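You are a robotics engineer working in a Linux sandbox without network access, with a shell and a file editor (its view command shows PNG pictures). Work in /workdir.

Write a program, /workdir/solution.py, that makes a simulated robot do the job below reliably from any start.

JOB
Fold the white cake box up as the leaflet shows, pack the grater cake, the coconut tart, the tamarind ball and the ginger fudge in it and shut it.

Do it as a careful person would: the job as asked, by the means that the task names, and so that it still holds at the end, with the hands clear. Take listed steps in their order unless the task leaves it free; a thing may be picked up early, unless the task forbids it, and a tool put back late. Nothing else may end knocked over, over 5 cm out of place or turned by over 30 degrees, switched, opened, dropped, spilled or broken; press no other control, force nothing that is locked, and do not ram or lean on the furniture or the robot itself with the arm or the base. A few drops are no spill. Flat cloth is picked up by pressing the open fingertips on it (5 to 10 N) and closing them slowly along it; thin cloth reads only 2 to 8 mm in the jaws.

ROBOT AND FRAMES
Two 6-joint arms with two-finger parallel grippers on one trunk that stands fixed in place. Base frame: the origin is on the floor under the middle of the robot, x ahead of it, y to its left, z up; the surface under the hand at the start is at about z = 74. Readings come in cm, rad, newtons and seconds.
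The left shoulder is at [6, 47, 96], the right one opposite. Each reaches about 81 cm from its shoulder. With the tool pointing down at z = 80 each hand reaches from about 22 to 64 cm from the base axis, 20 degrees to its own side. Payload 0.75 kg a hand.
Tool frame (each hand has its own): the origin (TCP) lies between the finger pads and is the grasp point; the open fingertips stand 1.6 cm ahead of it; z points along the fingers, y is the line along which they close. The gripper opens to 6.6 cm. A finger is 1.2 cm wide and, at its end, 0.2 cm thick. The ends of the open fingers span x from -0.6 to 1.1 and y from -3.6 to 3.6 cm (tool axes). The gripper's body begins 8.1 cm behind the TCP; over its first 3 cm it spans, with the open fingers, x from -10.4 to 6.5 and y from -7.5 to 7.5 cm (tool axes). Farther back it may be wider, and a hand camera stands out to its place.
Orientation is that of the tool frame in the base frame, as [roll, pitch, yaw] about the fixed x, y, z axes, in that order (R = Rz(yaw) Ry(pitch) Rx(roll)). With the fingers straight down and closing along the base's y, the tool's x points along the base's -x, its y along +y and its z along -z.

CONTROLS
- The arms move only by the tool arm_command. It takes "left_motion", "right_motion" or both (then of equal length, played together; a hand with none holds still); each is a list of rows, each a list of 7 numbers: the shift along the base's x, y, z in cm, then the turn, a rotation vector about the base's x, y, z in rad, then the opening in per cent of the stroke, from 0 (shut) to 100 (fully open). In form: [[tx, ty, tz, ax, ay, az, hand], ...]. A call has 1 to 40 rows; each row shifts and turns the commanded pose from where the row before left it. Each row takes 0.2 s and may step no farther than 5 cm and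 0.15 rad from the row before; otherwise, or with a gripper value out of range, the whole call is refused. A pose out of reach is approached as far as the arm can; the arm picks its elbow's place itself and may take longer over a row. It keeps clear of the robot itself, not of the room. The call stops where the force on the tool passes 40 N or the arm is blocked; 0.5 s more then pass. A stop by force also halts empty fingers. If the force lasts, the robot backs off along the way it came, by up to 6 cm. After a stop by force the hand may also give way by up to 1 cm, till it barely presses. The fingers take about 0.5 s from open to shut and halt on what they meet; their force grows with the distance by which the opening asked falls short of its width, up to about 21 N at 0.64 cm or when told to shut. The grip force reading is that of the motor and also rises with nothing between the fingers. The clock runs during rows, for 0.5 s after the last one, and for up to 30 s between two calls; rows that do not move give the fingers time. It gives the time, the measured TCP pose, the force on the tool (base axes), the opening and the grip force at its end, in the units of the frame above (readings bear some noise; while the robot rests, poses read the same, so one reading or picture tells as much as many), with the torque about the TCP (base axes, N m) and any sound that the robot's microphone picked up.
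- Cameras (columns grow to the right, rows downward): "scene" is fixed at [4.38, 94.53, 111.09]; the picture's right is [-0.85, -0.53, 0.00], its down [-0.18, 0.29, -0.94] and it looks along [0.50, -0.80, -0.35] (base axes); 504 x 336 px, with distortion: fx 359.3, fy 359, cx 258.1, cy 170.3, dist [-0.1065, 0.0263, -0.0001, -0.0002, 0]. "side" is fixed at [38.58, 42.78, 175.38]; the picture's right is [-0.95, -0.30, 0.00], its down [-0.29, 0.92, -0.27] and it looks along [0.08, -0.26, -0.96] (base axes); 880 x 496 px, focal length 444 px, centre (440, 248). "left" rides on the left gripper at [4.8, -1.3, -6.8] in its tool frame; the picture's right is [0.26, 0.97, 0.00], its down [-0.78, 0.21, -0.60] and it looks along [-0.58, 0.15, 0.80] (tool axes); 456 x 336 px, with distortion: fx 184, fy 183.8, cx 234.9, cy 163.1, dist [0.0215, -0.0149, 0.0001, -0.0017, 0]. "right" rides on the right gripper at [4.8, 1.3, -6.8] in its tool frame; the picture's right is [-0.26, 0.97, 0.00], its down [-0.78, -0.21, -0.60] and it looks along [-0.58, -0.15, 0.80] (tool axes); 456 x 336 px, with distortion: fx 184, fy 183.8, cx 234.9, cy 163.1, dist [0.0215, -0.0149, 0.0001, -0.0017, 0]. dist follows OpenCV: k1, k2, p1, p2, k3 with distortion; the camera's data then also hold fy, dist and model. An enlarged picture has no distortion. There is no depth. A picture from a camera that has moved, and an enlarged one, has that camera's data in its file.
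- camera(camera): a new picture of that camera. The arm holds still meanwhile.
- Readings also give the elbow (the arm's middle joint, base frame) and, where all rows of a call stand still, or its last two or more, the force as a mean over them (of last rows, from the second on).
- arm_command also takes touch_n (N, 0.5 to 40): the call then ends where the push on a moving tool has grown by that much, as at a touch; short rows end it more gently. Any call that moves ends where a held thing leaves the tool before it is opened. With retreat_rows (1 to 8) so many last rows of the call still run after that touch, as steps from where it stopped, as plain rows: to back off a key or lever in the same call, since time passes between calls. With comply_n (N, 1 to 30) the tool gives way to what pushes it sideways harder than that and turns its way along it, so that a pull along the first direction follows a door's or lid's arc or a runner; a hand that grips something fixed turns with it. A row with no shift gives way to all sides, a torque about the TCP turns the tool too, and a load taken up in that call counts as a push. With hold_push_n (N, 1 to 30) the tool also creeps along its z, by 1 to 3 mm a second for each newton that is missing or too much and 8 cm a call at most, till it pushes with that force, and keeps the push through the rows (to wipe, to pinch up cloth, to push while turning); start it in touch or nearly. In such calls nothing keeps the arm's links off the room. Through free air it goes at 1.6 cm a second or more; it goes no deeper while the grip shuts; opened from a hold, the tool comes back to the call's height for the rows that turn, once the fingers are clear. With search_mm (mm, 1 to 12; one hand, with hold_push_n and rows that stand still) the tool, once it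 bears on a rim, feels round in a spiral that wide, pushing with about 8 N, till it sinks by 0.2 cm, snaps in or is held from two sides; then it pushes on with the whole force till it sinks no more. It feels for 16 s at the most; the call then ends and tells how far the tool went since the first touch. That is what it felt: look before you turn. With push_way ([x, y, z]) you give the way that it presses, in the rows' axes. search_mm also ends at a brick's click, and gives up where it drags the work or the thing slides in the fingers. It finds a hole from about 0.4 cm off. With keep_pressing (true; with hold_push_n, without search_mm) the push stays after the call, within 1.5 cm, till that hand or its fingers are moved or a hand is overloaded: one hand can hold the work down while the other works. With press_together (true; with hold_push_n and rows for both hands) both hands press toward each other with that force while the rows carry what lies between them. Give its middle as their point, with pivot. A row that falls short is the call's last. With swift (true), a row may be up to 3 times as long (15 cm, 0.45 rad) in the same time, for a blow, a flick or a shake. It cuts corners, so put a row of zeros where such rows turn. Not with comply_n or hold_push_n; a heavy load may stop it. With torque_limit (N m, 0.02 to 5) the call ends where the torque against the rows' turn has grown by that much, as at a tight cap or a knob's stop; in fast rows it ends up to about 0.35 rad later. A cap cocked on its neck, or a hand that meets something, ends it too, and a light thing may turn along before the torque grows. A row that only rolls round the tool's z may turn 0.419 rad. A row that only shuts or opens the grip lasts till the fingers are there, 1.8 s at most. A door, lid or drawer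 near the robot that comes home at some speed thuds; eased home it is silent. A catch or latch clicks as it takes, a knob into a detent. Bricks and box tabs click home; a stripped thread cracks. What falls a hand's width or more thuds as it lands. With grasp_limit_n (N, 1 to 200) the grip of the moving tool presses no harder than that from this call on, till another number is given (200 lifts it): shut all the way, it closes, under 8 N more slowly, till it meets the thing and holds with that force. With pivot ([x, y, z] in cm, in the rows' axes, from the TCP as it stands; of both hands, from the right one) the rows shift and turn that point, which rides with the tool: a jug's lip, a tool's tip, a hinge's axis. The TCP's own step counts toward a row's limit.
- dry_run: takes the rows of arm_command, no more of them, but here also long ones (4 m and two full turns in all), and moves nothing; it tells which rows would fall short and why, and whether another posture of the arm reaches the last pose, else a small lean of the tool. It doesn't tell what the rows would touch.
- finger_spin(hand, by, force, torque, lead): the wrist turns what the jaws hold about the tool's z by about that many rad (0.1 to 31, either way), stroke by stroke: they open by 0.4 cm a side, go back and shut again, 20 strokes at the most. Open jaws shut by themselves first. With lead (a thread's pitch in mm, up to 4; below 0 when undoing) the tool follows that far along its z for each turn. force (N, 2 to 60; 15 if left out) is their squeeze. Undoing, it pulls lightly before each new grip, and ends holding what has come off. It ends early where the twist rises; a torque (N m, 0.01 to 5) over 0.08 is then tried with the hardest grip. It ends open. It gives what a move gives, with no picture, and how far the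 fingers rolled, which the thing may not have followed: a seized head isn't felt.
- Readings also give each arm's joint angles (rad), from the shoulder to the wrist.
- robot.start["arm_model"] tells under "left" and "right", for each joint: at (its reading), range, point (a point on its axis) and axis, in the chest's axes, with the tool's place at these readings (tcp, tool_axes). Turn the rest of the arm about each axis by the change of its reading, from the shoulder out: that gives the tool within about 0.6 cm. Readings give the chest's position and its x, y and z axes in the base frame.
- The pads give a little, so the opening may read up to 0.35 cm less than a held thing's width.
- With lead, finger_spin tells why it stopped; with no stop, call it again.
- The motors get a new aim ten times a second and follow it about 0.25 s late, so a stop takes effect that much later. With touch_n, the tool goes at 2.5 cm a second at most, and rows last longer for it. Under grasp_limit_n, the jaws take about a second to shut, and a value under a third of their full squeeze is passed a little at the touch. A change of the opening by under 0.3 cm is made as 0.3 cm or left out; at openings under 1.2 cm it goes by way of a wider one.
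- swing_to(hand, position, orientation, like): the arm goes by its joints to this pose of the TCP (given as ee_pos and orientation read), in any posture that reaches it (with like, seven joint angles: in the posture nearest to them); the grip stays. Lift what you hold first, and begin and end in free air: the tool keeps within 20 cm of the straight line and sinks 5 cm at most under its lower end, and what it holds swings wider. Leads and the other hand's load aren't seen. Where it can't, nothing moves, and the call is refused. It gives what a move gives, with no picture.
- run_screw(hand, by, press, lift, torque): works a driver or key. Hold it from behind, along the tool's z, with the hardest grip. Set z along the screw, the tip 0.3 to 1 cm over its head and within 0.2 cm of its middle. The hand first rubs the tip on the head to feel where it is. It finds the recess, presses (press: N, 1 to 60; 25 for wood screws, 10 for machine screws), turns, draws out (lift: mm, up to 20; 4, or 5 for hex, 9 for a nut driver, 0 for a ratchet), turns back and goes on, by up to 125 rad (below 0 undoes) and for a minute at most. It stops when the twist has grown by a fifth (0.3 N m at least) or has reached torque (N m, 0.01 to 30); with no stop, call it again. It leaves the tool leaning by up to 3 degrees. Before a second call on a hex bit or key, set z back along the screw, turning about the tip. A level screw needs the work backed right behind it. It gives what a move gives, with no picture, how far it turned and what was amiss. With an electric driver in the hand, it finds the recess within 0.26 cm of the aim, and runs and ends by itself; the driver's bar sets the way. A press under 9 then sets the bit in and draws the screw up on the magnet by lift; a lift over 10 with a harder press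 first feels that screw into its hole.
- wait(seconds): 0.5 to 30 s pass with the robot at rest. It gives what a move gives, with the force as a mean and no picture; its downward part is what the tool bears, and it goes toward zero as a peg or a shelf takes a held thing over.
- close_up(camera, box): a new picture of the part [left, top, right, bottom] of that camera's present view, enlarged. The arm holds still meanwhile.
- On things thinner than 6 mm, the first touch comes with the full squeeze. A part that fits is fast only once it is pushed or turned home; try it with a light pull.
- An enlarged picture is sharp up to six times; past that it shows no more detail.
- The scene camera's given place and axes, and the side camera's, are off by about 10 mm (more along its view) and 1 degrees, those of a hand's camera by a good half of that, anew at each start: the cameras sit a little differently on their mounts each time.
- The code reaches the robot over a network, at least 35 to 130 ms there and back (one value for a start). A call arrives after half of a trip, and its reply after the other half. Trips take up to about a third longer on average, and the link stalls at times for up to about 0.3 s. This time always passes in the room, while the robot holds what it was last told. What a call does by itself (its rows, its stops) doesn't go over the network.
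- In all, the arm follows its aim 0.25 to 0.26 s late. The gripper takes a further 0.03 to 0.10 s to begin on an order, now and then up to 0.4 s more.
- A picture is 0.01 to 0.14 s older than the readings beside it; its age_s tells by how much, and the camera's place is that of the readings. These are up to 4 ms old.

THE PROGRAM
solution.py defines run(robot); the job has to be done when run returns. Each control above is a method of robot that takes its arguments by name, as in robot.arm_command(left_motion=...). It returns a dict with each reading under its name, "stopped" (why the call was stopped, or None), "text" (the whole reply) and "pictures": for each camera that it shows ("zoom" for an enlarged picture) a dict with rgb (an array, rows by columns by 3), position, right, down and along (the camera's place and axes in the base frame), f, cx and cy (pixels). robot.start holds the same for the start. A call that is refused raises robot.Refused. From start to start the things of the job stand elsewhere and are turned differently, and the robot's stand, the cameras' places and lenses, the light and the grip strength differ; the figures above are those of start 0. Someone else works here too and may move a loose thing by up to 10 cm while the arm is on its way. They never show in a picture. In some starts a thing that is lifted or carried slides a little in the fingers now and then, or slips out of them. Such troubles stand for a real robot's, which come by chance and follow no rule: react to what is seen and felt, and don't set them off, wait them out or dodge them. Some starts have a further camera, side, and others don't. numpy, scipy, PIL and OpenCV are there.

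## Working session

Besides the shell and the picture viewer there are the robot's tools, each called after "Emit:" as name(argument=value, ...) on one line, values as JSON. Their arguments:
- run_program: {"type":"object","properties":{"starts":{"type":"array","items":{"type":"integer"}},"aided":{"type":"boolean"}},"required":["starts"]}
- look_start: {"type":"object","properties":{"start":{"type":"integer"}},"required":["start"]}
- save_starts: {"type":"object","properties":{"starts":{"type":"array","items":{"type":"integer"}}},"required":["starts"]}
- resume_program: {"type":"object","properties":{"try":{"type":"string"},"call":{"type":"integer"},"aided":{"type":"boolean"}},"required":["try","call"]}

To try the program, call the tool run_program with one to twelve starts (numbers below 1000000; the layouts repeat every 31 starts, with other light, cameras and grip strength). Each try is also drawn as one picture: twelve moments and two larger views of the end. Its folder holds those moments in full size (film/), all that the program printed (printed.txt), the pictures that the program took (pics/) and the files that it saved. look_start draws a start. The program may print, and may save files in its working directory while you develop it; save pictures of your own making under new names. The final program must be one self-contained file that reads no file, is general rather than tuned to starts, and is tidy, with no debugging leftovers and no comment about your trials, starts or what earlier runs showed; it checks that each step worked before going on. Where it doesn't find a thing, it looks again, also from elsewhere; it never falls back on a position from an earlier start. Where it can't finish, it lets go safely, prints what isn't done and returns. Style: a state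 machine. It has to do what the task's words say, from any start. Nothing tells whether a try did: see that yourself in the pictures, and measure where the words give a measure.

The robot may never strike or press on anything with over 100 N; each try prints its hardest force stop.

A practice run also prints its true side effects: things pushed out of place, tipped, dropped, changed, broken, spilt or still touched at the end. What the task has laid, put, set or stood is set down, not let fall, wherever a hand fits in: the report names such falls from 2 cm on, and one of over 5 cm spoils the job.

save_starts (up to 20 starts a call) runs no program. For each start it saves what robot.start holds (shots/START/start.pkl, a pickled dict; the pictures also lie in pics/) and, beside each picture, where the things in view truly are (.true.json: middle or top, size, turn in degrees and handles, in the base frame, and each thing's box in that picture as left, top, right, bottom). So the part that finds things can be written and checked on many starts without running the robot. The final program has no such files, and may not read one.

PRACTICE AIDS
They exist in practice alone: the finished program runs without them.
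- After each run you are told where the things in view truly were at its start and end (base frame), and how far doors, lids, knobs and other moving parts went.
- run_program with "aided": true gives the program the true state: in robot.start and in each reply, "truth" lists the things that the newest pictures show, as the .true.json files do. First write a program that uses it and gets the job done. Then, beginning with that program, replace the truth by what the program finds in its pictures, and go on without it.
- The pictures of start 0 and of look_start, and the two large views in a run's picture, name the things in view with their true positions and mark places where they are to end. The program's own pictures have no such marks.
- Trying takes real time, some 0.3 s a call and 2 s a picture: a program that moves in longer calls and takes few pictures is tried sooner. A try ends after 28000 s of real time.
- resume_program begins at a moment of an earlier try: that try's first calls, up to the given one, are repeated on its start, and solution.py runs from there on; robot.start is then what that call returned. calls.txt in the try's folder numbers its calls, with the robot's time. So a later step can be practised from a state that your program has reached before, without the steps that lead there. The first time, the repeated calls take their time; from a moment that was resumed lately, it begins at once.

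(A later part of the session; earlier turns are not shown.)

```bash
cd /workdir; cat exp/ops2.py
```

```text
DOWN=[0,0,-1]
class Edge:
    """hand poses at a flap that lies toward -x of the axes A, with its hinge through H"""
    def __init__(s,H,A,sway=0,flip=False): s.H,s.A,s.sway,s.flip=H,A,sway,flip
    def axes(s,lean):
        t,g=np.radians([lean,s.sway]); n=s.A@[np.cos(t),0,np.sin(t)]; R=frame(s.A@[np.cos(g)*np.sin(t),np.sin(g),-np.cos(g)*np.cos(t)],n)
        return (R@FLIP if s.flip else R),n
    def tip(s,out,z,lean,w,rows=1):
        R,n=s.axes(lean); return (s.H+s.A@[-out,0,z]+n*w/2-TIP*R[:,2],R,w,rows)
    def pinch(s,angle,r,w=0,z=.15,rows=1):
        R,n=s.axes(90-angle); a=np.radians(angle); return (s.H+s.A@[-r*np.cos(a),0,z+r*np.sin(a)]-TIP*R[:,2],R,w,rows)
    def where(s,h):
        n=h.R[:,1]*np.sign(h.R[:,1]@s.A[:,0]); v=s.A.T@(h.p-n*h.width/2+TIP*h.R[:,2]-s.H); return (v*[-1,1,1]).round(1)
def choose(h,H,A,way,sways=(0,-10,10,-20,20,-30,30)):
    E={(g,f):Edge(H,A,g,f) for g in sways for f in (False,True)}
    sc,k,q=h.kin.best({k:(way(e),abs(k[0])*.003) for k,e in E.items()})
    print('   plan',h.name,k,round(sc,2),q.round(1)); return E[k],q
def above(w,d): return (w[0]+d*UP,)+tuple(w[1:3])
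def byaw(r): return np.degrees(np.arctan2(r.B[1,0],r.B[0,0]))
def tipz(h): return h.tip[2]-TABLE
def away(h,d=12): h.shift(d*UP)
def press_pose(r,h,P,tilt=0,az=None,rolls=(0,90,180,270)):
    d=P-h.kin.shoulder; az=np.degrees(np.arctan2(d[1],d[0])) if az is None else az; ways={}
    for t in (tilt,tilt+5,tilt+10,tilt+15,tilt+20):
        for roll in rolls:
            R=yawed(az)@spin([0,-np.radians(t),0])@yawed(roll)@np.diag([-1.,1,-1]); ways[t,roll]=([(P-TIP*R[:,2],R,0)],t*.002+np.linalg.norm(rotvec(R@h.R.T))*.02)
    sc,k,q=h.kin.best(ways); print('   press',k,round(sc,2)); return ways[k][0][0],q
def hold(r,h,P,F=12,tilt=0,height=10,**k):
    w,q=press_pose(r,h,P,tilt,**k); h.fly(*above(w,4),q,height); h.reach(*above(w,1.2),within=.3)
    h.press(F,keep_pressing=True); r.say('hold',h)
def drag(r,X,Y,d):
    h=r.left; w,q=press_pose(r,h,r.W(X,Y,.3)); h.fly(*above(w,3),q,8); h.reach(*above(w,1),within=.4)
    h.press(5,6); goal=h.p[:2]+d
    for j in range(3):
        d=goal-h.p[:2]
        if np.linalg.norm(d)>.4: h.shift(np.r_[d,0],rows=int(np.linalg.norm(d)/1.2)+2,hold_push_n=5,push_way=DOWN)
    h.shift(6*UP); r.say('drag')
def place(r,c,yaw,pts=((0,-16.5),(0,31.8)),tol=(.8,3)):
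    A=yawed(yaw)
    for k in range(6):
        r.look(); err=[(np.r_[c,74]+A@[*p,0]-r.W(*p,0))[:2] for p in pts]
        w=[np.linalg.norm(err[0])/tol[0],abs(err[1]@A[:2,0])/tol[1]]; i=int(np.argmax(w))
        if w[i]<1: break
        drag(r,*pts[i],err[i])
def park(r):
    h=r.right; R=np.diag([-1.,1,-1]); p=np.array([32,-15,95.]); h.fly(p,R,STROKE,h.kin.postures(p,R,np.array([0,0,0,0,1,0.]))[0],12)
def lift_lid(r,X=0,top=58,over=1.5,lean=20,N=4):
    h=r.left; r.look(); L=20.24
    e,q=choose(h,r.W(X,13.59,0),r.B@yawed(270),lambda e:[e.tip(L+1,0,lean,STROKE),e.tip(L*.57,L*.82,lean,STROKE)],sways=(0,))
    h.fly(*e.tip(L+1,4,lean,STROKE)[:3],q,10); h.reach(*e.tip(L+.8,.8,lean,STROKE)[:3]); h.press(1,4)
    h.shift(e.A@[.8+over,0,0],rows=12,hold_push_n=1,push_way=DOWN); print('   edge',e.where(h),h.force)
    a=0
    for t in (4,9,16,25,35,47,top):
        d=e.A@[np.cos(np.radians(a))-np.cos(np.radians(t)),0,np.sin(np.radians(t))-np.sin(np.radians(a))]*L
        u=e.A@[np.cos(np.radians(a+t)/2),0,-np.sin(np.radians(a+t)/2)]
        h.shift(d,rows=5,hold_push_n=N,push_way=[float(x) for x in u]); a=t
    r.say('%d %s'%(t,e.where(h))); h.shift(e.A@[-6,0,-4],rows=5); h.shift(e.A@[-4,0,0],rows=2); r.say('off')
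def grab_front(r,he,lean=40,X=0):
    h=r.right; r.look(); z=max(.9,he-2.6); out=4.97-(he-z)*np.tan(np.radians(lean))+.3
    way=lambda e:[e.tip(out+3,z,lean,STROKE),e.tip(out,z,lean,STROKE),e.tip(out-.4,z+1,lean,0,8),e.tip(out,z+7,lean,0)]
    e,q=choose(h,r.W(X,-13.9,0),r.B@yawed(90),way); w=way(e)
    h.fly(*above(w[0],2),q,10); h.reach(*w[0][:3],within=.3); h.reach(*w[1][:3],within=.3); r.say('under %s'%e.where(h),h)
    h.move([w[2]]); r.say('shut %s'%e.where(h),h)
def raise_to(r,z):
    h=r.right; d=z-tipz(h); h.shift(d*UP,rows=int(abs(d))+2); r.say('ramp',h)
def catch(r,d,H,Yf,L,he,lean=25,D=3,top=140,drop=False,dwell=10,sways=(0,-10,10,-20,20,-30,30),z0=.15,push=3,wait=0,flat=()):
    h=r.left; r.look(); A=r.B@yawed(d); t=np.radians(lean); gap=.6; P=r.o+A@[-H,Yf,0]
    u,z=L-D*np.sin(t)+gap*np.cos(t),max(.6,he-D*np.cos(t)-gap*np.sin(t)); rr=L-D; a0=90-lean
    def way(g,g1,f):
        e=Edge(P,A,g,f); w=[e.tip(u+5*np.sin(t)+.7,z+5*np.cos(t),lean,STROKE),e.tip(u+.7,z,lean,STROKE),e.tip(u,z,lean,STROKE),e.pinch(a0,rr,z=z0+.2,rows=12)]
        return w+[Edge(P,A,np.interp(a,(a0,105),(g,g1)),f).pinch(a,rr,z=z0+.2) for a in np.linspace(a0,top,13)[1:]]
    sc,k,q=h.kin.best({(g,g1,f):(way(g,g1,f),abs(g)*.002+abs(g-g1)*.003) for g in sways for g1 in {g,0} for f in (0,1)}); print('   plan',k,round(sc,2),q.round(1)); w=way(*k); e=Edge(P,A)
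    h.fly(*w[0][:3],q,12); h.move([w[1],w[2]]); h.reach(*w[2][:3],within=.2); r.say('ready %s'%e.where(h))
    w=w[3:]; ways={h:w[:1]}
    if drop: g=r.right; ways[g]=[(g.p-(tipz(g)-2)*UP,None,None,12)]
    r.move(ways); r.say('shut %s'%e.where(h))
    h.move(w[1:]+[(None,None,None,dwell)],hold_push_n=push,push_way=DOWN); r.say('rolled %s'%e.where(h))
    for _ in range(wait): r.call('wait',seconds=30)
    if flat:
        e=Edge(P,A,k[1],k[2]); o,z,_=e.where(h)[[0,2,1]]
        h.move([e.tip(o,z,90-top+d,3*np.sin(np.radians(d))+.8*min(1,d/15),2) for d in (12,24,36,top-90)]+[e.tip(o,z,0,4.5,2)]); r.say('fork %s'%e.where(h),pic=(0,14))
        for F in flat: h.press(F,10); r.say('flat %d %s'%(F,e.where(h)),pic=(0,14))
        h.move([e.tip(o-.3,2.2,0,4.5,4),e.tip(0,3,0,4.5,4),e.tip(2,3,0,4.5,3),e.tip(2,8,0,4.5,3)]); r.say('free'); return
    h.move(w[-2:5:-1]); h.grip(3.5,3); h.shift(-6*h.R[:,2],rows=3); r.say('free')
def ear(r,side,end,a0=0,rr=3,top=144,cycles=0,low=70,wait=0):
    h=r.left; r.look(); H=r.W(side*8.15,end*8.33,.15); d0=r.B@[0,end,0]
    def way(lean,g0,g1,f):
        t=np.radians(lean); u=r.B@[side*np.sin(t),0,np.cos(t)]
        def pose(a,s,w,rows=1):
            g=np.radians(np.interp(a,(20,90),(g0,g1))); d=spin(u*np.radians(a)*side*end)@d0; R=frame(-u*np.cos(g)+d*np.sin(g),np.cross(u,d)); R=R@FLIP if f else R
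            return (H+u*s+d*rr-TIP*R[:,2],R,w,rows)
        arc=lambda a,b:[pose(x,2.2,0) for x in np.linspace(a,b,int(abs(a-b)/12)+2)[1:]]
        return [pose(a0-4,8,4.5),pose(a0-4,2.2,4.5),pose(a0,2.2,0,6)]+arc(a0,top)+(arc(top,low)+arc(low,top))*cycles,arc(top,100)
    sc,k,q=h.kin.best({(l,*g,f):(way(l,*g,f)[0][:16],abs(g[0])*.002+abs(g[1]-g[0])*.002+0) for l in (3,) for g in ((0,0),(15,15),(-15,-15),(15,-15),(-15,15),(15,0),(-15,0)) for f in (0,1)}); print('   plan ear',k,round(sc,2),q.round(1)); w,back=way(*k)
    h.fly(*w[0][:3],q,12); h.reach(*w[1][:3],within=.25)
    w=w[2:]; h.move(w+[(None,None,None,10)]); r.say('rolled')
    if wait: r.call('wait',seconds=wait)
    h.move(back); h.grip(3.5,3); h.shift(6*UP,rows=3); r.say('free')
def let_go(h,back=4,up=10):
    h.grip(4,3); h.shift(-back*h.R[:,2],rows=3); h.shift(up*UP)
def carry(r,c,yaw,side=-1,Y=4,lean=2):
    h=r.left; r.look(); t=np.radians(lean)
    def pose(o,B,s,w,f,rows=1):
        u=B@[side*np.sin(t),0,np.cos(t)]; R=frame(-u,B@[np.cos(t),0,-side*np.sin(t)]); R=R@FLIP if f else R
        return (o+B@[side*8.15,Y,.15]+u*s-TIP*R[:,2],R,w,rows)
    way=lambda f:[pose(r.o,r.B,8,4.5,f),pose(r.o,r.B,2,4.5,f),pose(r.o,r.B,2,0,f,6),pose(np.r_[c,TABLE],yawed(yaw),2,0,f,10)]
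    sc,k,q=h.kin.best({f:(way(f),0) for f in (0,1)}); print('   carry',k,round(sc,2)); w=way(k)
    h.fly(*w[0][:3],q,12); h.reach(*w[1][:3],within=.3); h.move(w[2:]); h.reach(*w[3][:3],within=.3)
    h.grip(3,3); h.shift(-7*h.R[:,2]); r.say('carried')
def chain(phi,D,s,d1=15):
    """(Y,z) of a point s along the inner wall's outer face"""
    p=np.array([-8.65,.15])
    for a,l in ((phi,4.91),(phi+d1,.68),(phi+D,s)):
        a=np.radians(a); p=p+l*np.array([-np.cos(a),np.sin(a)])
    return p+.15*np.array([-np.sin(a),-np.cos(a)])
def upper(e,Yz,lean,w,rows=1):
    R,n=e.axes(lean); return (e.H+e.A@[Yz[0],0,Yz[1]]-n*w/2-TIP*R[:,2],R,w,rows)
def where_up(e,h):
    n=h.R[:,1]*np.sign(h.R[:,1]@e.A[:,0]); return (e.A.T@(h.p+n*h.width/2+TIP*h.R[:,2]-e.H)).round(1)
def lower(e,Yz,lean,w,rows=1):
    R,n=e.axes(lean); return (e.H+e.A@[Yz[0],0,Yz[1]]+n*w/2-TIP*R[:,2],R,w,rows)
def polar(a,r): return np.array([-8.65-r*np.cos(np.radians(a)),.15+r*np.sin(np.radians(a))])
def both(e,h):
    n=h.R[:,1]*np.sign(h.R[:,1]@e.A[:,0]); return 'A%s B%s'%tuple((e.A.T@(h.p+k*n*h.width/2+TIP*h.R[:,2]-e.H))[::2].round(1) for k in (-1,1))
def middle(e,Yz,lean,w,rows=1):
    R,n=e.axes(lean); return (e.H+e.A@[Yz[0],0,Yz[1]]-TIP*R[:,2],R,w,rows)
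def flatten(r,d,H,Yf,L,a0=74,end=156,over=1.3,F=0,wait=0,sways=(0,-10,10,-20,20),z0=.15):
    h=r.left; r.look(); A=r.B@yawed(d); P=r.o+A@[-H,Yf,0]
    def way(g,f):
        e=Edge(P,A,g,f)
        def at(a,w=3.2,rows=1,out=0,up=0):
            lean=np.interp(a,(75,100,120,150),(-10,-22,-22,-4)); t=np.radians(min(a,90-lean)); a=np.radians(a); 
            if a>t: u,z=(L-over)*np.cos(a)+.15*np.sin(a),(L-over)*np.sin(a)-.15*np.cos(a)
            else: u,z=L*np.cos(a)+.15-over*np.sin(np.radians(lean)),L*np.sin(a)-over*np.cos(np.radians(lean))
            return e.tip(u+out,z+z0+up-.15,lean,w,rows)
        return [at(a0,4,out=1.2,up=4),at(a0,4,out=1.2)]+[at(a) for a in np.linspace(a0,end,14)]+[at(end,rows=8)]+[at(a,up=.3) for a in (150,130,110,90)]+[at(80,4,out=1,up=.5),at(80,4,out=1,up=4)]
    sc,k,q=h.kin.best({(g,f):(way(g,f),abs(g)*.002) for g in sways for f in (0,1)}); print('   plan',k,round(sc,2),q.round(1)); w=way(*k); e=Edge(P,A)
    h.fly(*w[0][:3],q,12); h.reach(*w[1][:3],within=.25)
    h.move(w[2:16])
    if F: h.press(F,8,keep_pressing=True)
    if wait: r.call('wait',seconds=wait)
    r.say('flat %s'%e.where(h))
    h.move(w[17:]); r.say('free')
def link(phi,theta,s,h1=None):
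    """(Y,z) on the mid-plane of the inner wall, s from H2"""
    h1=min(theta-phi,90) if h1 is None else h1; p=np.array([-8.65,.15])
    for a,l in ((phi,4.91),(phi+h1,.68),(theta,s)):
        a=np.radians(a); p=p+l*np.array([-np.cos(a),np.sin(a)])
    return p
def lift_front(r):
    h=r.right; f=np.array([np.sin(np.radians(42)),-np.cos(np.radians(42))]); W=6.5
    def way(e):
        off=np.array([.55 if e.flip else .9,.3]); L=lambda p,lean=42,rows=2:lower(e,np.array(p)+off,lean,W,rows)
        w=[L((-20.5,3)),L((-20.5,.5))]
        w+=[L(polar(a+5,10.15)+.9*f) for a in (4,10,20,30,42)]
        w+=[L(polar(a+3,rr),l) for a,rr,l in ((55,9,42),(70,8.4,42),(85,7.8,42),(95,7.5,42))]
        return w
    e,q=choose(h,r.W(0,0,0),r.B@yawed(90),way); w=way(e)
    h.fly(*w[0][:3],q,10); h.reach(*w[1][:3],within=.3); h.press(1,5)
    h.shift(e.A@[2.4,0,0],rows=10,hold_push_n=1,push_way=DOWN)
    h.move(w[2:]+[(None,None,None,8)]); r.say('lifted %s'%both(e,h),h)
    h.shift(e.A@[-9,0,-1],rows=6); h.shift(e.A@[-4,0,5]); r.say('off',h)
def tbox(r):
    r.look(); return Box(r.o,r.B,{k:r.T[k]['now'] for k in PANELS if k in r.T and 'now' in r.T[k]})
def catch2(r,name,along,L,lean=25,D=2.6,top=140,sways=(0,-10,10,-20,20,-30,30),lift=0,cycles=0):
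    h=r.left; b=tbox(r); P,A=b.crease(name,along); t=np.radians(lean); gap=.6; a=np.radians(b.folds[name])
    he=L*np.sin(a)+.15; u,z=L*np.cos(a)-D*np.sin(t)+gap*np.cos(t),he-D*np.cos(t)-gap*np.sin(t); rr=L-D; a0=90-lean
    dz=max(0,TABLE+.7-(P+A@[-u,0,z])[2]); z+=dz; u+=dz*np.tan(t)
    def way(g,g1,f):
        e=Edge(P,A,g,f); w=[e.tip(u+5*np.sin(t)+.7,z+5*np.cos(t),lean,STROKE),e.tip(u+.7,z,lean,STROKE),e.tip(u,z,lean,STROKE),e.pinch(a0,rr,rows=12)]
        return w+[Edge(P,A,np.interp(a,(a0,105),(g,g1)),f).pinch(a,rr) for a in np.linspace(a0,top,13)[1:]]
    sc,k,q=h.kin.best({(g,g1,f):(way(g,g1,f),abs(g)*.002+abs(g-g1)*.003) for g in sways for g1 in {g,0} for f in (0,1)}); print('   plan',k,round(sc,2),q.round(1)); w=way(*k); e=Edge(P,A)
    h.fly(*w[0][:3],q,14); h.move([w[1],w[2]]); h.reach(*w[2][:3],within=.2); r.say('ready %s'%e.where(h))
    w=w[3:]; h.move(w[:1]); r.say('shut %s'%e.where(h))
    h.move(w[1:]+[(None,None,None,5)]); r.say('rolled %s'%e.where(h))
    h.move(w[-2:2:-1])
    if lift:
        H=b.at(0,13.59,.15,'back wall'); ax=b.axes[:,0]; p,R=w[3][:2]
        arc=[(H+spin(ax*np.radians(x))@(p-H),spin(ax*np.radians(x))@R,0,2) for x in np.linspace(0,lift,6)[1:]]
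        h.move(arc); r.say('lifted'); h.move(arc[3:0:-1])
    h.grip(3.5,3); h.shift(-6*h.R[:,2],rows=3); r.say('free')
def fold(r,name,along,L,lean=25,s=1.9,top=138,sways=(0,-10,10,-20,20,-30,30),F=12,flat=True):
    h=r.left; b=tbox(r); P,A=b.crease(name,along); P0,A0=b.folded(lid=0,back_wall=0).crease(name,along); a=np.radians(b.folds[name])
    lean=min(lean,max(10,90-b.folds[name]-15)); t=np.radians(lean); gap=np.interp(b.folds[name],(20,60),(.6,1.5)); D=L-s+.3
    he=L*np.sin(a)+.15; u,z=L*np.cos(a)-D*np.sin(t)+gap*np.cos(t),he-D*np.cos(t)-gap*np.sin(t); a0=90-lean
    def way(g,g1,f):
        e=Edge(P,A,g,f); w=[e.tip(u+5*np.sin(t)+.7,z+5*np.cos(t),lean,STROKE),e.tip(u+.7,z,lean,STROKE),e.tip(u,z,lean,STROKE),e.pinch(a0,s,rows=12)]
        w+=[Edge(P0,A0,np.interp(a,(a0,105),(g,g1)),f).pinch(a,s,z=.35,rows=2 if a<91 else 1) for a in np.linspace(88,top,7)]
        e=Edge(P0,A0,g1,f); o,zz=s*np.cos(np.radians(top))+.1,.45+s*np.sin(np.radians(top))
        w+=[e.tip(o,zz,90-top+d,(L-s)*np.sin(np.radians(d))+.8*min(1,d/15),2) for d in np.linspace(0,top-90,5)[1:]]+[e.tip(o,zz,0,4.5,3)]
        return w+[e.tip(-s,.6,0,4.5,4),e.tip(o-.3,2.2,0,4.5,4),e.tip(0,3,0,4.5,4),e.tip(1,3,0,4.5,3),e.tip(1,8,0,4.5,3)]
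    sc,k,q=h.kin.best({(g,g1,f):(way(g,g1,f),abs(g)*.002+abs(g-g1)*.003+abs(g1)*.002) for g in sways for g1 in {g,0} for f in (0,1)}); print('   plan',k,round(sc,2),q.round(1)); w=way(*k); e=Edge(P,A); e0=Edge(P0,A0)
    h.fly(*w[0][:3],q,14); h.move([w[1],w[2]]); h.reach(*w[2][:3],within=.2); r.say('ready %s'%e.where(h))
    h.move(w[3:4]); r.say('shut %s'%e.where(h))
    h.move(w[4:5]); h.move(w[5:11],hold_push_n=3,push_way=DOWN); r.say('rolled %s'%e0.where(h))
    h.move(w[11:16]); r.say('fork %s'%e0.where(h))
    h.move(w[16:17]); r.say('down %s'%e0.where(h)); h.press(F,8); r.say('flat %s'%e0.where(h))
    h.move(w[17:]); r.say('free')
def crease(r,name,along,L,end=168,F=8,sways=(0,-10,10,-20,20)):
    h=r.left; b=tbox(r); P,A=b.folded(lid=0,back_wall=0).crease(name,along); a0=b.folds[name]
    def outer(a,over):
        a,c=np.radians([a,max(a,np.interp(a,(75,120),(110,128)))]); return np.array([L*np.cos(a)-over*np.cos(c)+.15*np.sin(c),.15+L*np.sin(a)-over*np.sin(c)-.15*np.cos(c)])
    p0=outer(a0,1.8)+[.45,0]; k=min(np.sqrt(6.5**2-(p0[1]-.3)**2)-p0[0],L+.6); print('   k',k)
    def way(g,f):
        e=Edge(P,A,g,f)
        def at(p,rows=2,k=k): d=p-[-k,.3]; return e.tip(*p,-np.degrees(np.arctan2(d[1],d[0])),np.linalg.norm(d),rows)
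        w=[above(at(p0),5),above(at(p0),.5)]
        w+=[at(outer(a,np.interp(a,(80,110),(1.8,1.5)))) for a in np.linspace(a0,150,9)]
        w+=[at(outer(end,1.5),4,k=L+1)]
        return w+[e.tip(*outer(a,1.5)+[0,.3],0,4,2) for a in (155,130,105)]+[e.tip(1.2,3,0,4,2),e.tip(1.2,8,0,4,2)]
    sc,kk,q=h.kin.best({(g,f):(way(g,f),abs(g)*.004) for g in sways for f in (0,1)}); print('   plan',kk,round(sc,2),q.round(1)); w=way(*kk); e=Edge(P,A)
    h.fly(*w[0][:3],q,12); h.reach(*w[1][:3],within=.25); h.press(F,6); r.say('anchor %s'%e.where(h))
    h.move(w[2:7],hold_push_n=F,push_way=DOWN); r.say('half %s'%e.where(h))
    h.move(w[7:11],hold_push_n=F,push_way=DOWN); r.say('over %s'%e.where(h))
    h.move(w[11:12]+[(None,None,None,5)],hold_push_n=F+2,push_way=DOWN); r.say('flat %s'%e.where(h))
    h.move(w[12:]); r.say('free')
def raise_lid(r,top=58,L=3.97,s=1.7):
    h=r.left; b=tbox(r); a=b.folds['lid flap']; l0=b.folds['lid']
    def way(f):
        E=lambda l:Edge(*b.folded(lid=l).crease('lid flap'),0,f)
        return [E(l0).pinch(a,s+6,4.5),E(l0).pinch(a,s,4.5),E(l0).pinch(a,s,0,rows=8)]+[E(l).pinch(a+(l-l0)*.1,s,rows=2) for l in np.linspace(l0,top,7)[1:]]
    sc,k,q=h.kin.best({f:(way(f),0) for f in (0,1)}); print('   plan',k,round(sc,2),q.round(1)); w=way(k)
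    h.fly(*w[0][:3],q,14); h.reach(*w[1][:3],within=.3); h.move(w[2:]); r.say('lifted'); h.move(w[-2:4:-1]); h.grip(4,3); h.shift(-6*h.R[:,2],rows=3); r.say('free')
def lid_tip(be,la,lean,over=2.5):
    be,T,c=np.radians([be,be+la,max(be+la,90-lean)]); d=lambda a:np.array([np.cos(a),np.sin(a)])
    return np.array([8.65,.15])+4.94*d(be)+16.27*d(T)-over*d(c)+.15*d(c-np.pi/2)
def swing(r,path):
    h=r.left; b=tbox(r); be,la=b.folds['back wall'],b.folds['lid']
    def way(g,f):
        e=Edge(r.o,r.B@yawed(270),g,f); ln=lambda T:np.clip(95-T,-10,35)
        at=lambda be,la,d=(0,0):e.tip(*(lid_tip(be,la,ln(be+la))+d),ln(be+la),STROKE,2)
        P=np.array([(be,la)]+path); P=np.concatenate([np.linspace(a,b,4)[1:] for a,b in zip(P,P[1:])])
        return [at(be,la,(4,5)),at(be,la,(1,0))]+[at(*p) for p in P]
    sc,k,q=h.kin.best({(g,f):(way(g,f),abs(g)*.004) for g in (0,-15,15) for f in (0,1)}); print('   plan',k,round(sc,2),q.round(1)); w=way(*k)
    h.fly(*w[0][:3],q,16); h.reach(*w[1][:3],within=.4)
    for i in range(len(path)): h.move(w[2+3*i:5+3*i]); r.say('swung %s'%(path[i],),pic=(8,20))
    h.move(w[-2:-9:-1]); h.shift(r.B@[0,3,5]); r.say('free',pic=(8,20))
def lid_tip(be,la,over,lean):
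    be,T,c=np.radians([be,be+la,max(be+la,105-lean)]); d=lambda a:np.array([np.cos(a),np.sin(a)])
    return np.array([8.65,.15])+4.94*d(be)+16.27*d(T)-over*d(c)+.25*d(c-np.pi/2)
def poke(r,path,pics=True):
    h=r.left; b=tbox(r); be,la=b.folds['back wall'],b.folds['lid']
    def way(g,f):
        e=Edge(r.o,r.B@yawed(270),g,f); first=(be,la,*path[0][2:])
        def at(p,d=(0,0),rows=2): y,z=lid_tip(*p)+d; return e.tip(y,max(z,.5),p[3],0,rows)
        P=np.array([first]+path[1:]); P=np.concatenate([np.linspace(a,b,4)[1:] for a,b in zip(P,P[1:])])
        return [at(first,(4,5)),at(first,(2,0)),at(first,rows=5)]+[at(p) for p in P]+[at(path[-1],(4,0),4),at(path[-1],(14,4),8),at(path[-1],(20,12),4)]
    sc,k,q=h.kin.best({(g,f):(way(g,f),abs(g)*.004) for g in (0,-15,15) for f in (0,1)}); print('   plan',k,round(sc,2),q.round(1)); w=way(*k)
    h.fly(*w[0][:3],q,16); h.reach(*w[1][:3],within=.3); h.move(w[2:3]); r.say('under')
    for i in range(len(path)-1):
        h.move(w[3+3*i:6+3*i]); r.say('poke %s'%(path[i+1],),pic=(8,20) if pics else None); c=r.B.T@(np.array(r.T['lid']['centre'])-r.o); print('      T',round(np.degrees(np.arctan2(c[2],c[1]-8.65))),'lid',r.T['lid']['now'])
    h.move(w[-3:]); r.say('free',pic=(8,20))
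def poke2(r,path,pics=True):
    h=r.left; b=tbox(r)
    def way(g,f):
        e=Edge(r.o,r.B@yawed(270),g,f); return [e.tip(y,z,l,0,n) for y,z,l,n in path]
    sc,k,q=h.kin.best({(g,f):(way(g,f),abs(g)*.004) for g in (0,-15,15) for f in (0,1)}); print('   plan',k,round(sc,2),q.round(1)); w=way(*k)
    h.fly(*w[0][:3],q,16); h.reach(*w[1][:3],within=.3)
    for p,x in zip(path[2:],w[2:]):
        h.move([x]); r.say('poke %s'%(p,),pic=(8,20) if pics else None); c=r.B.T@(np.array(r.T['lid']['centre'])-r.o); la=r.T['lid']['now']
        print('      beta',round(np.degrees(np.arctan2(c[2]-.15,c[1]-8.65)-np.arctan2(8.13*np.sin(np.radians(la)),4.94+8.13*np.cos(np.radians(la))))))
def squeeze_ear(r,side,end,a0,top=165,rr=3.,z=2.3):
    h=r.left; r.look(); H=r.W(side*8.15,end*8.33,z); M=r.B@np.diag([side,end,1.])
    def pose(a,lean,f,clear=0,up=0,rows=2):
        a=np.radians(a); d,m=np.array([-np.sin(a),np.cos(a),0]),np.array([np.cos(a),np.sin(a),0]); A,B=np.array([0,-rr,0.]),rr*d
        for _ in range(3):
            u=unit(A-B+[.3,0,0]); A=np.array([.15+clear+.8*abs(u[1]),-rr,0]); B=rr*d+m*(.15+clear+.8*abs(u@d))
        u=M@unit(A-B); R=frame(-UP*np.cos(lean)+np.cross(UP,u)*np.sin(lean),u); R=R@FLIP if f else R
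        return (H+M@(A+B)/2+up*UP-TIP*R[:,2],R,min(STROKE,np.linalg.norm(A-B)),rows)
    way=lambda l,f:[pose(a0,l,f,.6,5),pose(a0,l,f,.6)]+[pose(a,l,f) for a in np.linspace(a0,top,int((top-a0)/12)+2)]+[pose(top,l,f,rows=5)]+[pose(a,l,f) for a in (140,115)]+[pose(88,l,f,.5),pose(88,l,f,.5,6)]
    sc,k,q=h.kin.best({(l,f):(way(np.radians(l),f),abs(l)*.005) for l in (0,-12,12) for f in (0,1)}); print('   plan ear',k,round(sc,2),q.round(1)); w=way(np.radians(k[0]),k[1])
    h.fly(*w[0][:3],q,12); h.reach(*w[1][:3],within=.25)
    h.move(w[2:-4]); r.say('squeezed to %.1f'%w[-5][2]); h.move(w[-4:]); r.say('free')
def pack(r,name,X,Y,width,axes):
    h=r.right; r.look(); t=r.T[name]; c=np.array([*t['centre'][:2],74.4]); goal=r.W(X,Y,.3); print(name,t)
    def way(az,lean,az2,f):
        def pose(P,az,up,w,rows=1):
            R=yawed(az)@spin([0,-np.radians(lean),0])@np.diag([-1.,1,-1]); R=R@FLIP if f else R
            return (P+(.9+up)*UP-R[:,2]*.9*0-TIP*R[:,2]+np.r_[R[:2,2],0]*.5,R,w,rows)
        return [pose(c,az,6,STROKE),pose(c,az,0,STROKE),pose(c,az,8,None,4),pose(goal,az2,8,None,6),pose(goal,az2,.1,None,6)]
    d=goal-h.kin.shoulder; a2=np.degrees(np.arctan2(d[1],d[0])); az2=byaw(r)+90
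    ways={(round(a),l,f):(way(a,l,az2,f),abs((a-az2+180)%360-180)*.001+l*.002) for a in ([t['yaw']+x for x in axes] if axes else [az2]) for l in (10,15,20,25) for f in (0,1)}
    sc,k,q=h.kin.best(ways); print('   pack',k,round(sc,2)); w=ways[k][0]
    h.fly(*w[0][:3],q,12); h.reach(*w[1][:3],within=.3); h.grip(0,1,grasp_limit_n=2.5); print('   grip',h.width,r.now['right_grasp_force'])
    h.move(w[2:4]); h.move(w[4:]); r.say('down',h); h.grip(h.width+.8,3); h.shift(7*UP,rows=4); r.say("set",h); print('   ',r.B.T@(r.T[name]['centre']-r.o))
def backstop(r,lean=40):
    h=r.right; r.look()
    def way(f):
        R=r.B@yawed(90)@spin([0,-np.radians(lean),0])@np.diag([-1.,1,-1]); R=R@FLIP if f else R
        return [(r.W(0,y,z)-TIP*R[:,2],R,STROKE) for y,z in ((-12,8),(-11,3.8),(-8.5,3.8))]
    sc,k,q=h.kin.best({f:(way(f),0) for f in (0,1)}); print('   stop',k,round(sc,2)); w=way(k)
    h.fly(*w[0][:3],q,12); h.move(w[1:],grasp_limit_n=200); r.say('backstop',h)
def on_lid(be,la,d):
    be,T=np.radians([be,be+la]); u=lambda a:np.array([np.cos(a),np.sin(a)])
    return np.array([8.65,.15])+4.94*u(be)+d*u(T)+.25*u(T-np.pi/2)
def shut(r,path):
    h=r.left; r.look()
    def way(g,f):
        e=Edge(r.o,r.B@yawed(270),g,f); p=on_lid(*path[0][:3]); w=[e.tip(*(p+d),path[0][3],0) for d in ((12,8),(8,0))]
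        return w+[e.tip(*on_lid(*p[:3]),p[3],0,5) for p in path]
    sc,k,q=h.kin.best({(g,f):(way(g,f),abs(g)*.004) for g in (0,-15,15) for f in (0,1)}); print('   plan',k,round(sc,2),q.round(1)); w=way(*k)
    h.fly(*w[0][:3],q,24); h.move(w[1:3])
    for p,x in zip(path[1:],w[3:]): h.move([x]); r.say('shut %s'%(p,),pic=(0,17))
def crease2(r,name,along,L,F=8,G=12,wait=0,slow=2,sways=(0,-10,10,-20,20)):
    h=r.left; b=tbox(r); P,A=b.folded(lid=0,back_wall=0).crease(name,along); a0=b.folds[name]
    def outer(a,over):
        a,c=np.radians([a,max(a,np.interp(a,(75,120),(110,128)))]); return np.array([L*np.cos(a)-over*np.cos(c)+.15*np.sin(c),.15+L*np.sin(a)-over*np.sin(c)-.15*np.cos(c)])
    p0=outer(a0,1.8)+[.45,0]; k=min(np.sqrt(6.5**2-(p0[1]-.3)**2)-p0[0],L+.6)
    def way(g,f):
        e=Edge(P,A,g,f)
        def at(p,rows=2,k=k): d=p-[-k,.3]; return e.tip(*p,-np.degrees(np.arctan2(d[1],d[0])),np.linalg.norm(d),rows)
        w=[above(at(p0),5),above(at(p0),.5)]
        w+=[at(outer(a,np.interp(a,(80,110),(1.8,1.5)))) for a in np.linspace(a0,150,9)]
        w+=[at(outer(163,1.3),3,k=L+1),e.tip(*outer(172,1.2),3,3,4)]
        return w+[e.tip(*outer(a,1.2)+[0,.2],0,4,slow) for a in (160,140,120,100,85)]+[e.tip(1.2,3,0,4,2),e.tip(1.2,8,0,4,2)]
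    sc,kk,q=h.kin.best({(g,f):(way(g,f),abs(g)*.004) for g in sways for f in (0,1)}); w=way(*kk); e=Edge(P,A)
    h.fly(*w[0][:3],q,12); h.reach(*w[1][:3],within=.25); h.press(F,6)
    h.move(w[2:11],hold_push_n=F,push_way=DOWN)
    h.move(w[11:13]+[(None,None,None,5)],hold_push_n=G,push_way=DOWN,keep_pressing=True); r.say('flat %s'%e.where(h))
    if wait: r.call('wait',seconds=wait)
    h.move(w[13:]); r.say('free'); print('    ',name,r.T[name]['now'])
def raise_back(r,top=80,L=3.97,s=1.7,la=6,most=165):
    h=r.left; b=tbox(r); a=b.folds['lid flap']; l0=b.folds['lid']
    def way(f):
        E=lambda be,l:Edge(*b.folded(lid=l,back_wall=be).crease('lid flap'),0,f)
        return [E(0,l0).pinch(a,s+6,4.5),E(0,l0).pinch(a,s,4.5),E(0,l0).pinch(a,s,0,rows=8)]+[E(be,la).pinch(min(a,most-be-la),s,rows=2) for be in np.linspace(0,top,9)[1:]]
    sc,k,q=h.kin.best({f:(way(f),0) for f in (0,1)}); print('   plan',k,round(sc,2),q.round(1)); w=way(k)
    h.fly(*w[0][:3],q,14); h.reach(*w[1][:3],within=.3); h.move(w[2:7]); r.say('half',pic=(10,20)); h.move(w[7:]); r.say('lifted',pic=(10,20)); h.move(w[-2:5:-1]); h.grip(4,3); h.shift(-6*h.R[:,2],rows=3); r.say('free',pic=(10,20))
def beta(r):
    c=r.B.T@(np.array(r.T['lid']['centre'])-r.o); la=r.T['lid']['now']
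    return round(np.degrees(np.arctan2(c[2]-.15,c[1]-8.65)-np.arctan2(8.13*np.sin(np.radians(la)),4.94+8.13*np.cos(np.radians(la)))))
def back_wall(r,lean=54):
    h=r.left; r.look()
    path=[(35,7,1),(32,2.3,1),(27,2.3,4),(24,4.2,3),(20.5,7,3),(16,9.5,4),(11,10.5,5),(16,9.5,3),(25,8,4),(26,1.2,4),(17,.4,6),(13,.4,8),(11.3,2.6,6),(8.8,3.4,6),(14,3,6),(26,6,6)]
    def way(g,f):
        e=Edge(r.o,r.B@yawed(270),g,f); return [e.tip(y,z,lean,0,n) for y,z,n in path]
    sc,k,q=h.kin.best({(g,f):(way(g,f),abs(g)*.004) for g in (0,-15,15) for f in (0,1)}); print('   plan',k,round(sc,2),q.round(1)); w=way(*k)
    S=lambda t:(r.say(t,pic=(10,18)),print('      beta',beta(r)))
    h.fly(*w[0][:3],q,16); h.reach(*w[1][:3],within=.3); h.move(w[2:7]); S('lid up'); h.move(w[7:10]); S('behind')
    h.press(1,5); d=w[10][0]-h.p; d[2]=0; h.shift(d,rows=9,hold_push_n=1,push_way=DOWN); S('slid')
    d=w[11][0]-h.p; d[2]=0; h.shift(d,rows=8,hold_push_n=1,push_way=DOWN); S('under')
    h.move(w[12:13]); S('half'); h.move(w[13:14]); S('up'); h.move(w[14:]); S('free')
def pull_back(r,top=85,s=1.3,la=8,end=25):
    h=r.left; b=tbox(r); a=b.folds['lid flap']; l0=b.folds['lid']; a0=max(a,55)
    def way(f):
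        E=lambda be,l:Edge(*b.folded(lid=l,back_wall=be).crease('lid flap'),0,f)
        return [E(0,l0).pinch(a,s+6,4.5),E(0,l0).pinch(a,s,4.5),E(0,l0).pinch(a0,s,0,rows=8)]+[E(be,la).pinch(np.interp(be,(0,30,top),(a0,a0-10,end)),s,rows=2) for be in np.linspace(0,top,9)[1:]]
    sc,k,q=h.kin.best({f:(way(f),0) for f in (0,1)}); print('   plan',k,round(sc,2),q.round(1)); w=way(k)
    h.fly(*w[0][:3],q,14); h.reach(*w[1][:3],within=.3); h.move(w[2:7]); r.say('half',pic=(10,20)); print(beta(r)); h.move(w[7:]); r.say('lifted',pic=(10,20)); print(beta(r)); h.move(w[-2:6:-1]); h.grip(4,3); h.shift(-6*h.R[:,2],rows=3); r.say('free',pic=(10,20)); print(beta(r))
def stop_pose(r,y,z,lean,f=0,w=STROKE,rows=1,X=0):
    R=r.B@yawed(90)@spin([0,-np.radians(lean),0])@np.diag([-1.,1,-1]); R=R@FLIP if f else R
    return (r.W(X,y,z)-TIP*R[:,2],R,w,rows)
```

```bash
cd /workdir; for f in e44 e46 e54 e55 e77; do echo "--- $f"; cat exp/$f.py; done
```

```text
--- e44
def run(robot):
    r=DRig(robot); r.look(); r.right.opening=0; r.say('start',r.right)
    ear(r,-1,1); ear(r,1,1); away(r.left,4)
    let_go(r.right); r.say('let go')
    carry(r,(39,20),-12); away(r.left,6)
    r.left.move([(r.W(0,12,18),None,None)],step=4)
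    hold(r,r.right,r.W(-4.5,-12.5,.3),F=8,tilt=30,az=byaw(r)+75,rolls=(0,180)); ear(r,1,-1,a0=-8)
    away(r.left,6); r.left.move([(r.W(0,12,18),None,None)],step=4); away(r.right,5)
    hold(r,r.right,r.W(5,-12.5,.3),F=8,tilt=30,az=byaw(r)+100,rolls=(0,180)); ear(r,-1,-1,a0=-8)
    away(r.left,4); away(r.right,8)
    hold(r,r.left,r.W(0,4.5,.3),F=10,tilt=10); r.say('done',pic=(0,18))
    r.save()
--- e46
def run(robot):
    r=DRig(robot); r.look(); r.right.opening=0; r.left.opening=0
    r.left.press(12,4,keep_pressing=True)
    lift_front(r); away(r.left,12); park(r); r.say('free',pic=(-8,12))
    h=r.left; T=r.T; phi=T['front wall']['now']; h1=T['wall top']['now']; th=phi+h1+T['inner wall']['now']; s=2.8
    def way(e):
        t0=max(th,68); c=link(phi,th,s,h1); d=np.array([-np.cos(np.radians(t0)),np.sin(np.radians(t0))])
        w=[middle(e,c+4*d,90-t0,5),middle(e,c,90-t0,5),middle(e,c,90-t0,0,8)]
        w+=[middle(e,link(a,b,s),90-b,0,2) for a,b in ((60,78),(75,90),(86,100),(88,115),(88,128),(88,140))]
        return w
    e,q=choose(h,r.W(0,0,0),r.B@yawed(90),way); w=way(e)
    h.fly(*w[0][:3],q,16); h.reach(*w[1][:3],within=.3); h.move([w[2]]); r.say('pinched %s'%both(e,h))
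    h.move(w[3:6]); r.say('up %s'%both(e,h))
    h.move(w[6:],hold_push_n=3,push_way=DOWN); r.say('rolled %s'%both(e,h),pic=(-8,12))
    print(e.sway,e.flip)
    r.save()
--- e54
def run(robot):
    r=DRig(robot); r.look(); h=r.left; h.opening=0; X=(r.B.T@(h.tip-r.o))[0]
    e=Edge(r.W(X,0,0),r.B@yawed(90)); s=2.8; d=lambda a:np.array([-np.cos(np.radians(a)),np.sin(np.radians(a))])
    H=(e.A.T@(h.tip-e.H))[::2]-s*d(142)
    F1=lambda th,lean,w,rows=2:lower(e,H+s*d(th)+[0,.6*min(1,(lean+50)/50)],lean,w,rows)
    h.move([F1(147,-45,1.2,3),F1(157,-30,3,3),F1(168,-10,4.2,3),F1(180,14,4.2,3),F1(180,14,0,6),F1(180,0,0,3)]); r.say('F1 %s'%both(e,h),pic=(-8,10))
    Y=where_up(e,h)[0]; F2=lambda dy,z,lean,w,rows=2:upper(e,(Y+dy,z),lean,w,rows)
    h.move([F2(0,5.2,-32,0,5),F2(0,5.2,-32,5.5,12),F2(0,5,-15,5.5,3),F2(-.1,4.7,0,5.5,3),F2(-.1,4.7,0,3.4,6)]); r.say('F2 %s'%both(e,h),pic=(-8,10))
    Y=e.where(h)[0]*-1; F1=lambda z,w,lean=0,rows=3:lower(e,(Y,z),lean,w,rows)
    h.move([F1(3.9,2.9),F1(3.3,2.4),F1(2.8,1.8)]); r.say('V %s'%both(e,h),pic=(-8,10))
    h.move([F1(2.5,1.2),F1(2.3,0,0,6)]); r.say('squeezed %s'%both(e,h),pic=(-8,10))
    for lean in (8,16):
        Q=e.where(h)[::2]*[-1,1]; h.move([lower(e,Q,lean,0,6)],hold_push_n=15,push_way=DOWN); r.say('lean %s'%both(e,h),pic=(-8,10))
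    r.save()
--- e55
def run(robot):
    r=DRig(robot); r.look(); h=r.left; h.opening=1.8; X=(r.B.T@(h.tip-r.o))[0]
    e=Edge(r.W(X,0,0),r.B@yawed(90)); r.say('start %s'%both(e,h))
    Y=e.where(h)[0]*-1; F1=lambda z,w,lean=0,rows=3:lower(e,(Y,z),lean,w,rows)
    h.move([F1(2.6,2.4),F1(1.3,2.4,0,6)]); r.say('low %s'%both(e,h),pic=(-8,10))
    h.move([F1(1.3,0,0,10)]); h.grip(0,4); r.say('squeezed %s'%both(e,h),pic=(-8,10))
    for lean in (10,-10):
        Q=e.where(h)[::2]*[-1,1]; h.move([lower(e,Q,lean,0,6)]); r.say('lean %s'%both(e,h),pic=(-8,10))
    h.grip(4,4); r.say('open',pic=(-8,10))
    r.save()
--- e77
def run(robot):
    r=DRig(robot); r.look(); h=r.left; g=r.right; h.opening=0; g.opening=6.6; print(h.q)
    e=Edge(r.o,r.B@yawed(270),-15)
    def L(la,YB=9.0,lean=35,w=6.6,rows=5):
        t=np.radians(lean); YA=YB-w*np.cos(t); z=5.09+(8.65-YA)*np.tan(np.radians(90-la))+.25-1.25
        return upper(e,(-YA,z),lean,w,rows)
    G=lambda y,z,rows=4:stop_pose(r,y+.9,z+.3,48,w=3,rows=rows)
    h.move([L(54,10.8,rows=8),L(62,10.6),L(67,9.6)]); r.say('lowered',pic=(-2,14)); print(h.q)
    if r.T['lid']['now']<62: return
    g.move([G(-14,4.5),G(-14,11.5)]); r.say('back',g,pic=(-2,14))
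    for p in ((-11,11),(-9.3,9.8),(-8.1,8.9),(-6.8,8.6),(-6.,8.4)): g.move([G(*p)]); r.say('tuck %s'%(p,),g,pic=(-2,14))
    r.move({h:[L(82,9.5,rows=8)],g:[G(-6.8,6.3,8)]}); r.say('in',g,pic=(-2,14))
    g.move([G(-12,8)]); r.say('out',g,pic=(-2,14))
    h.move([L(90,9.5)]); r.say('down',pic=(0,14)); h.press(8,8); r.say('pressed',pic=(0,14)); print('MARK',r.n); h.shift(r.B@[0,8,10]); r.say('off',pic=(0,14)); r.right.shift(r.B@[0,-4,6]); r.call('wait',seconds=30); r.say('end',pic=(0,14))
    r.save()
```

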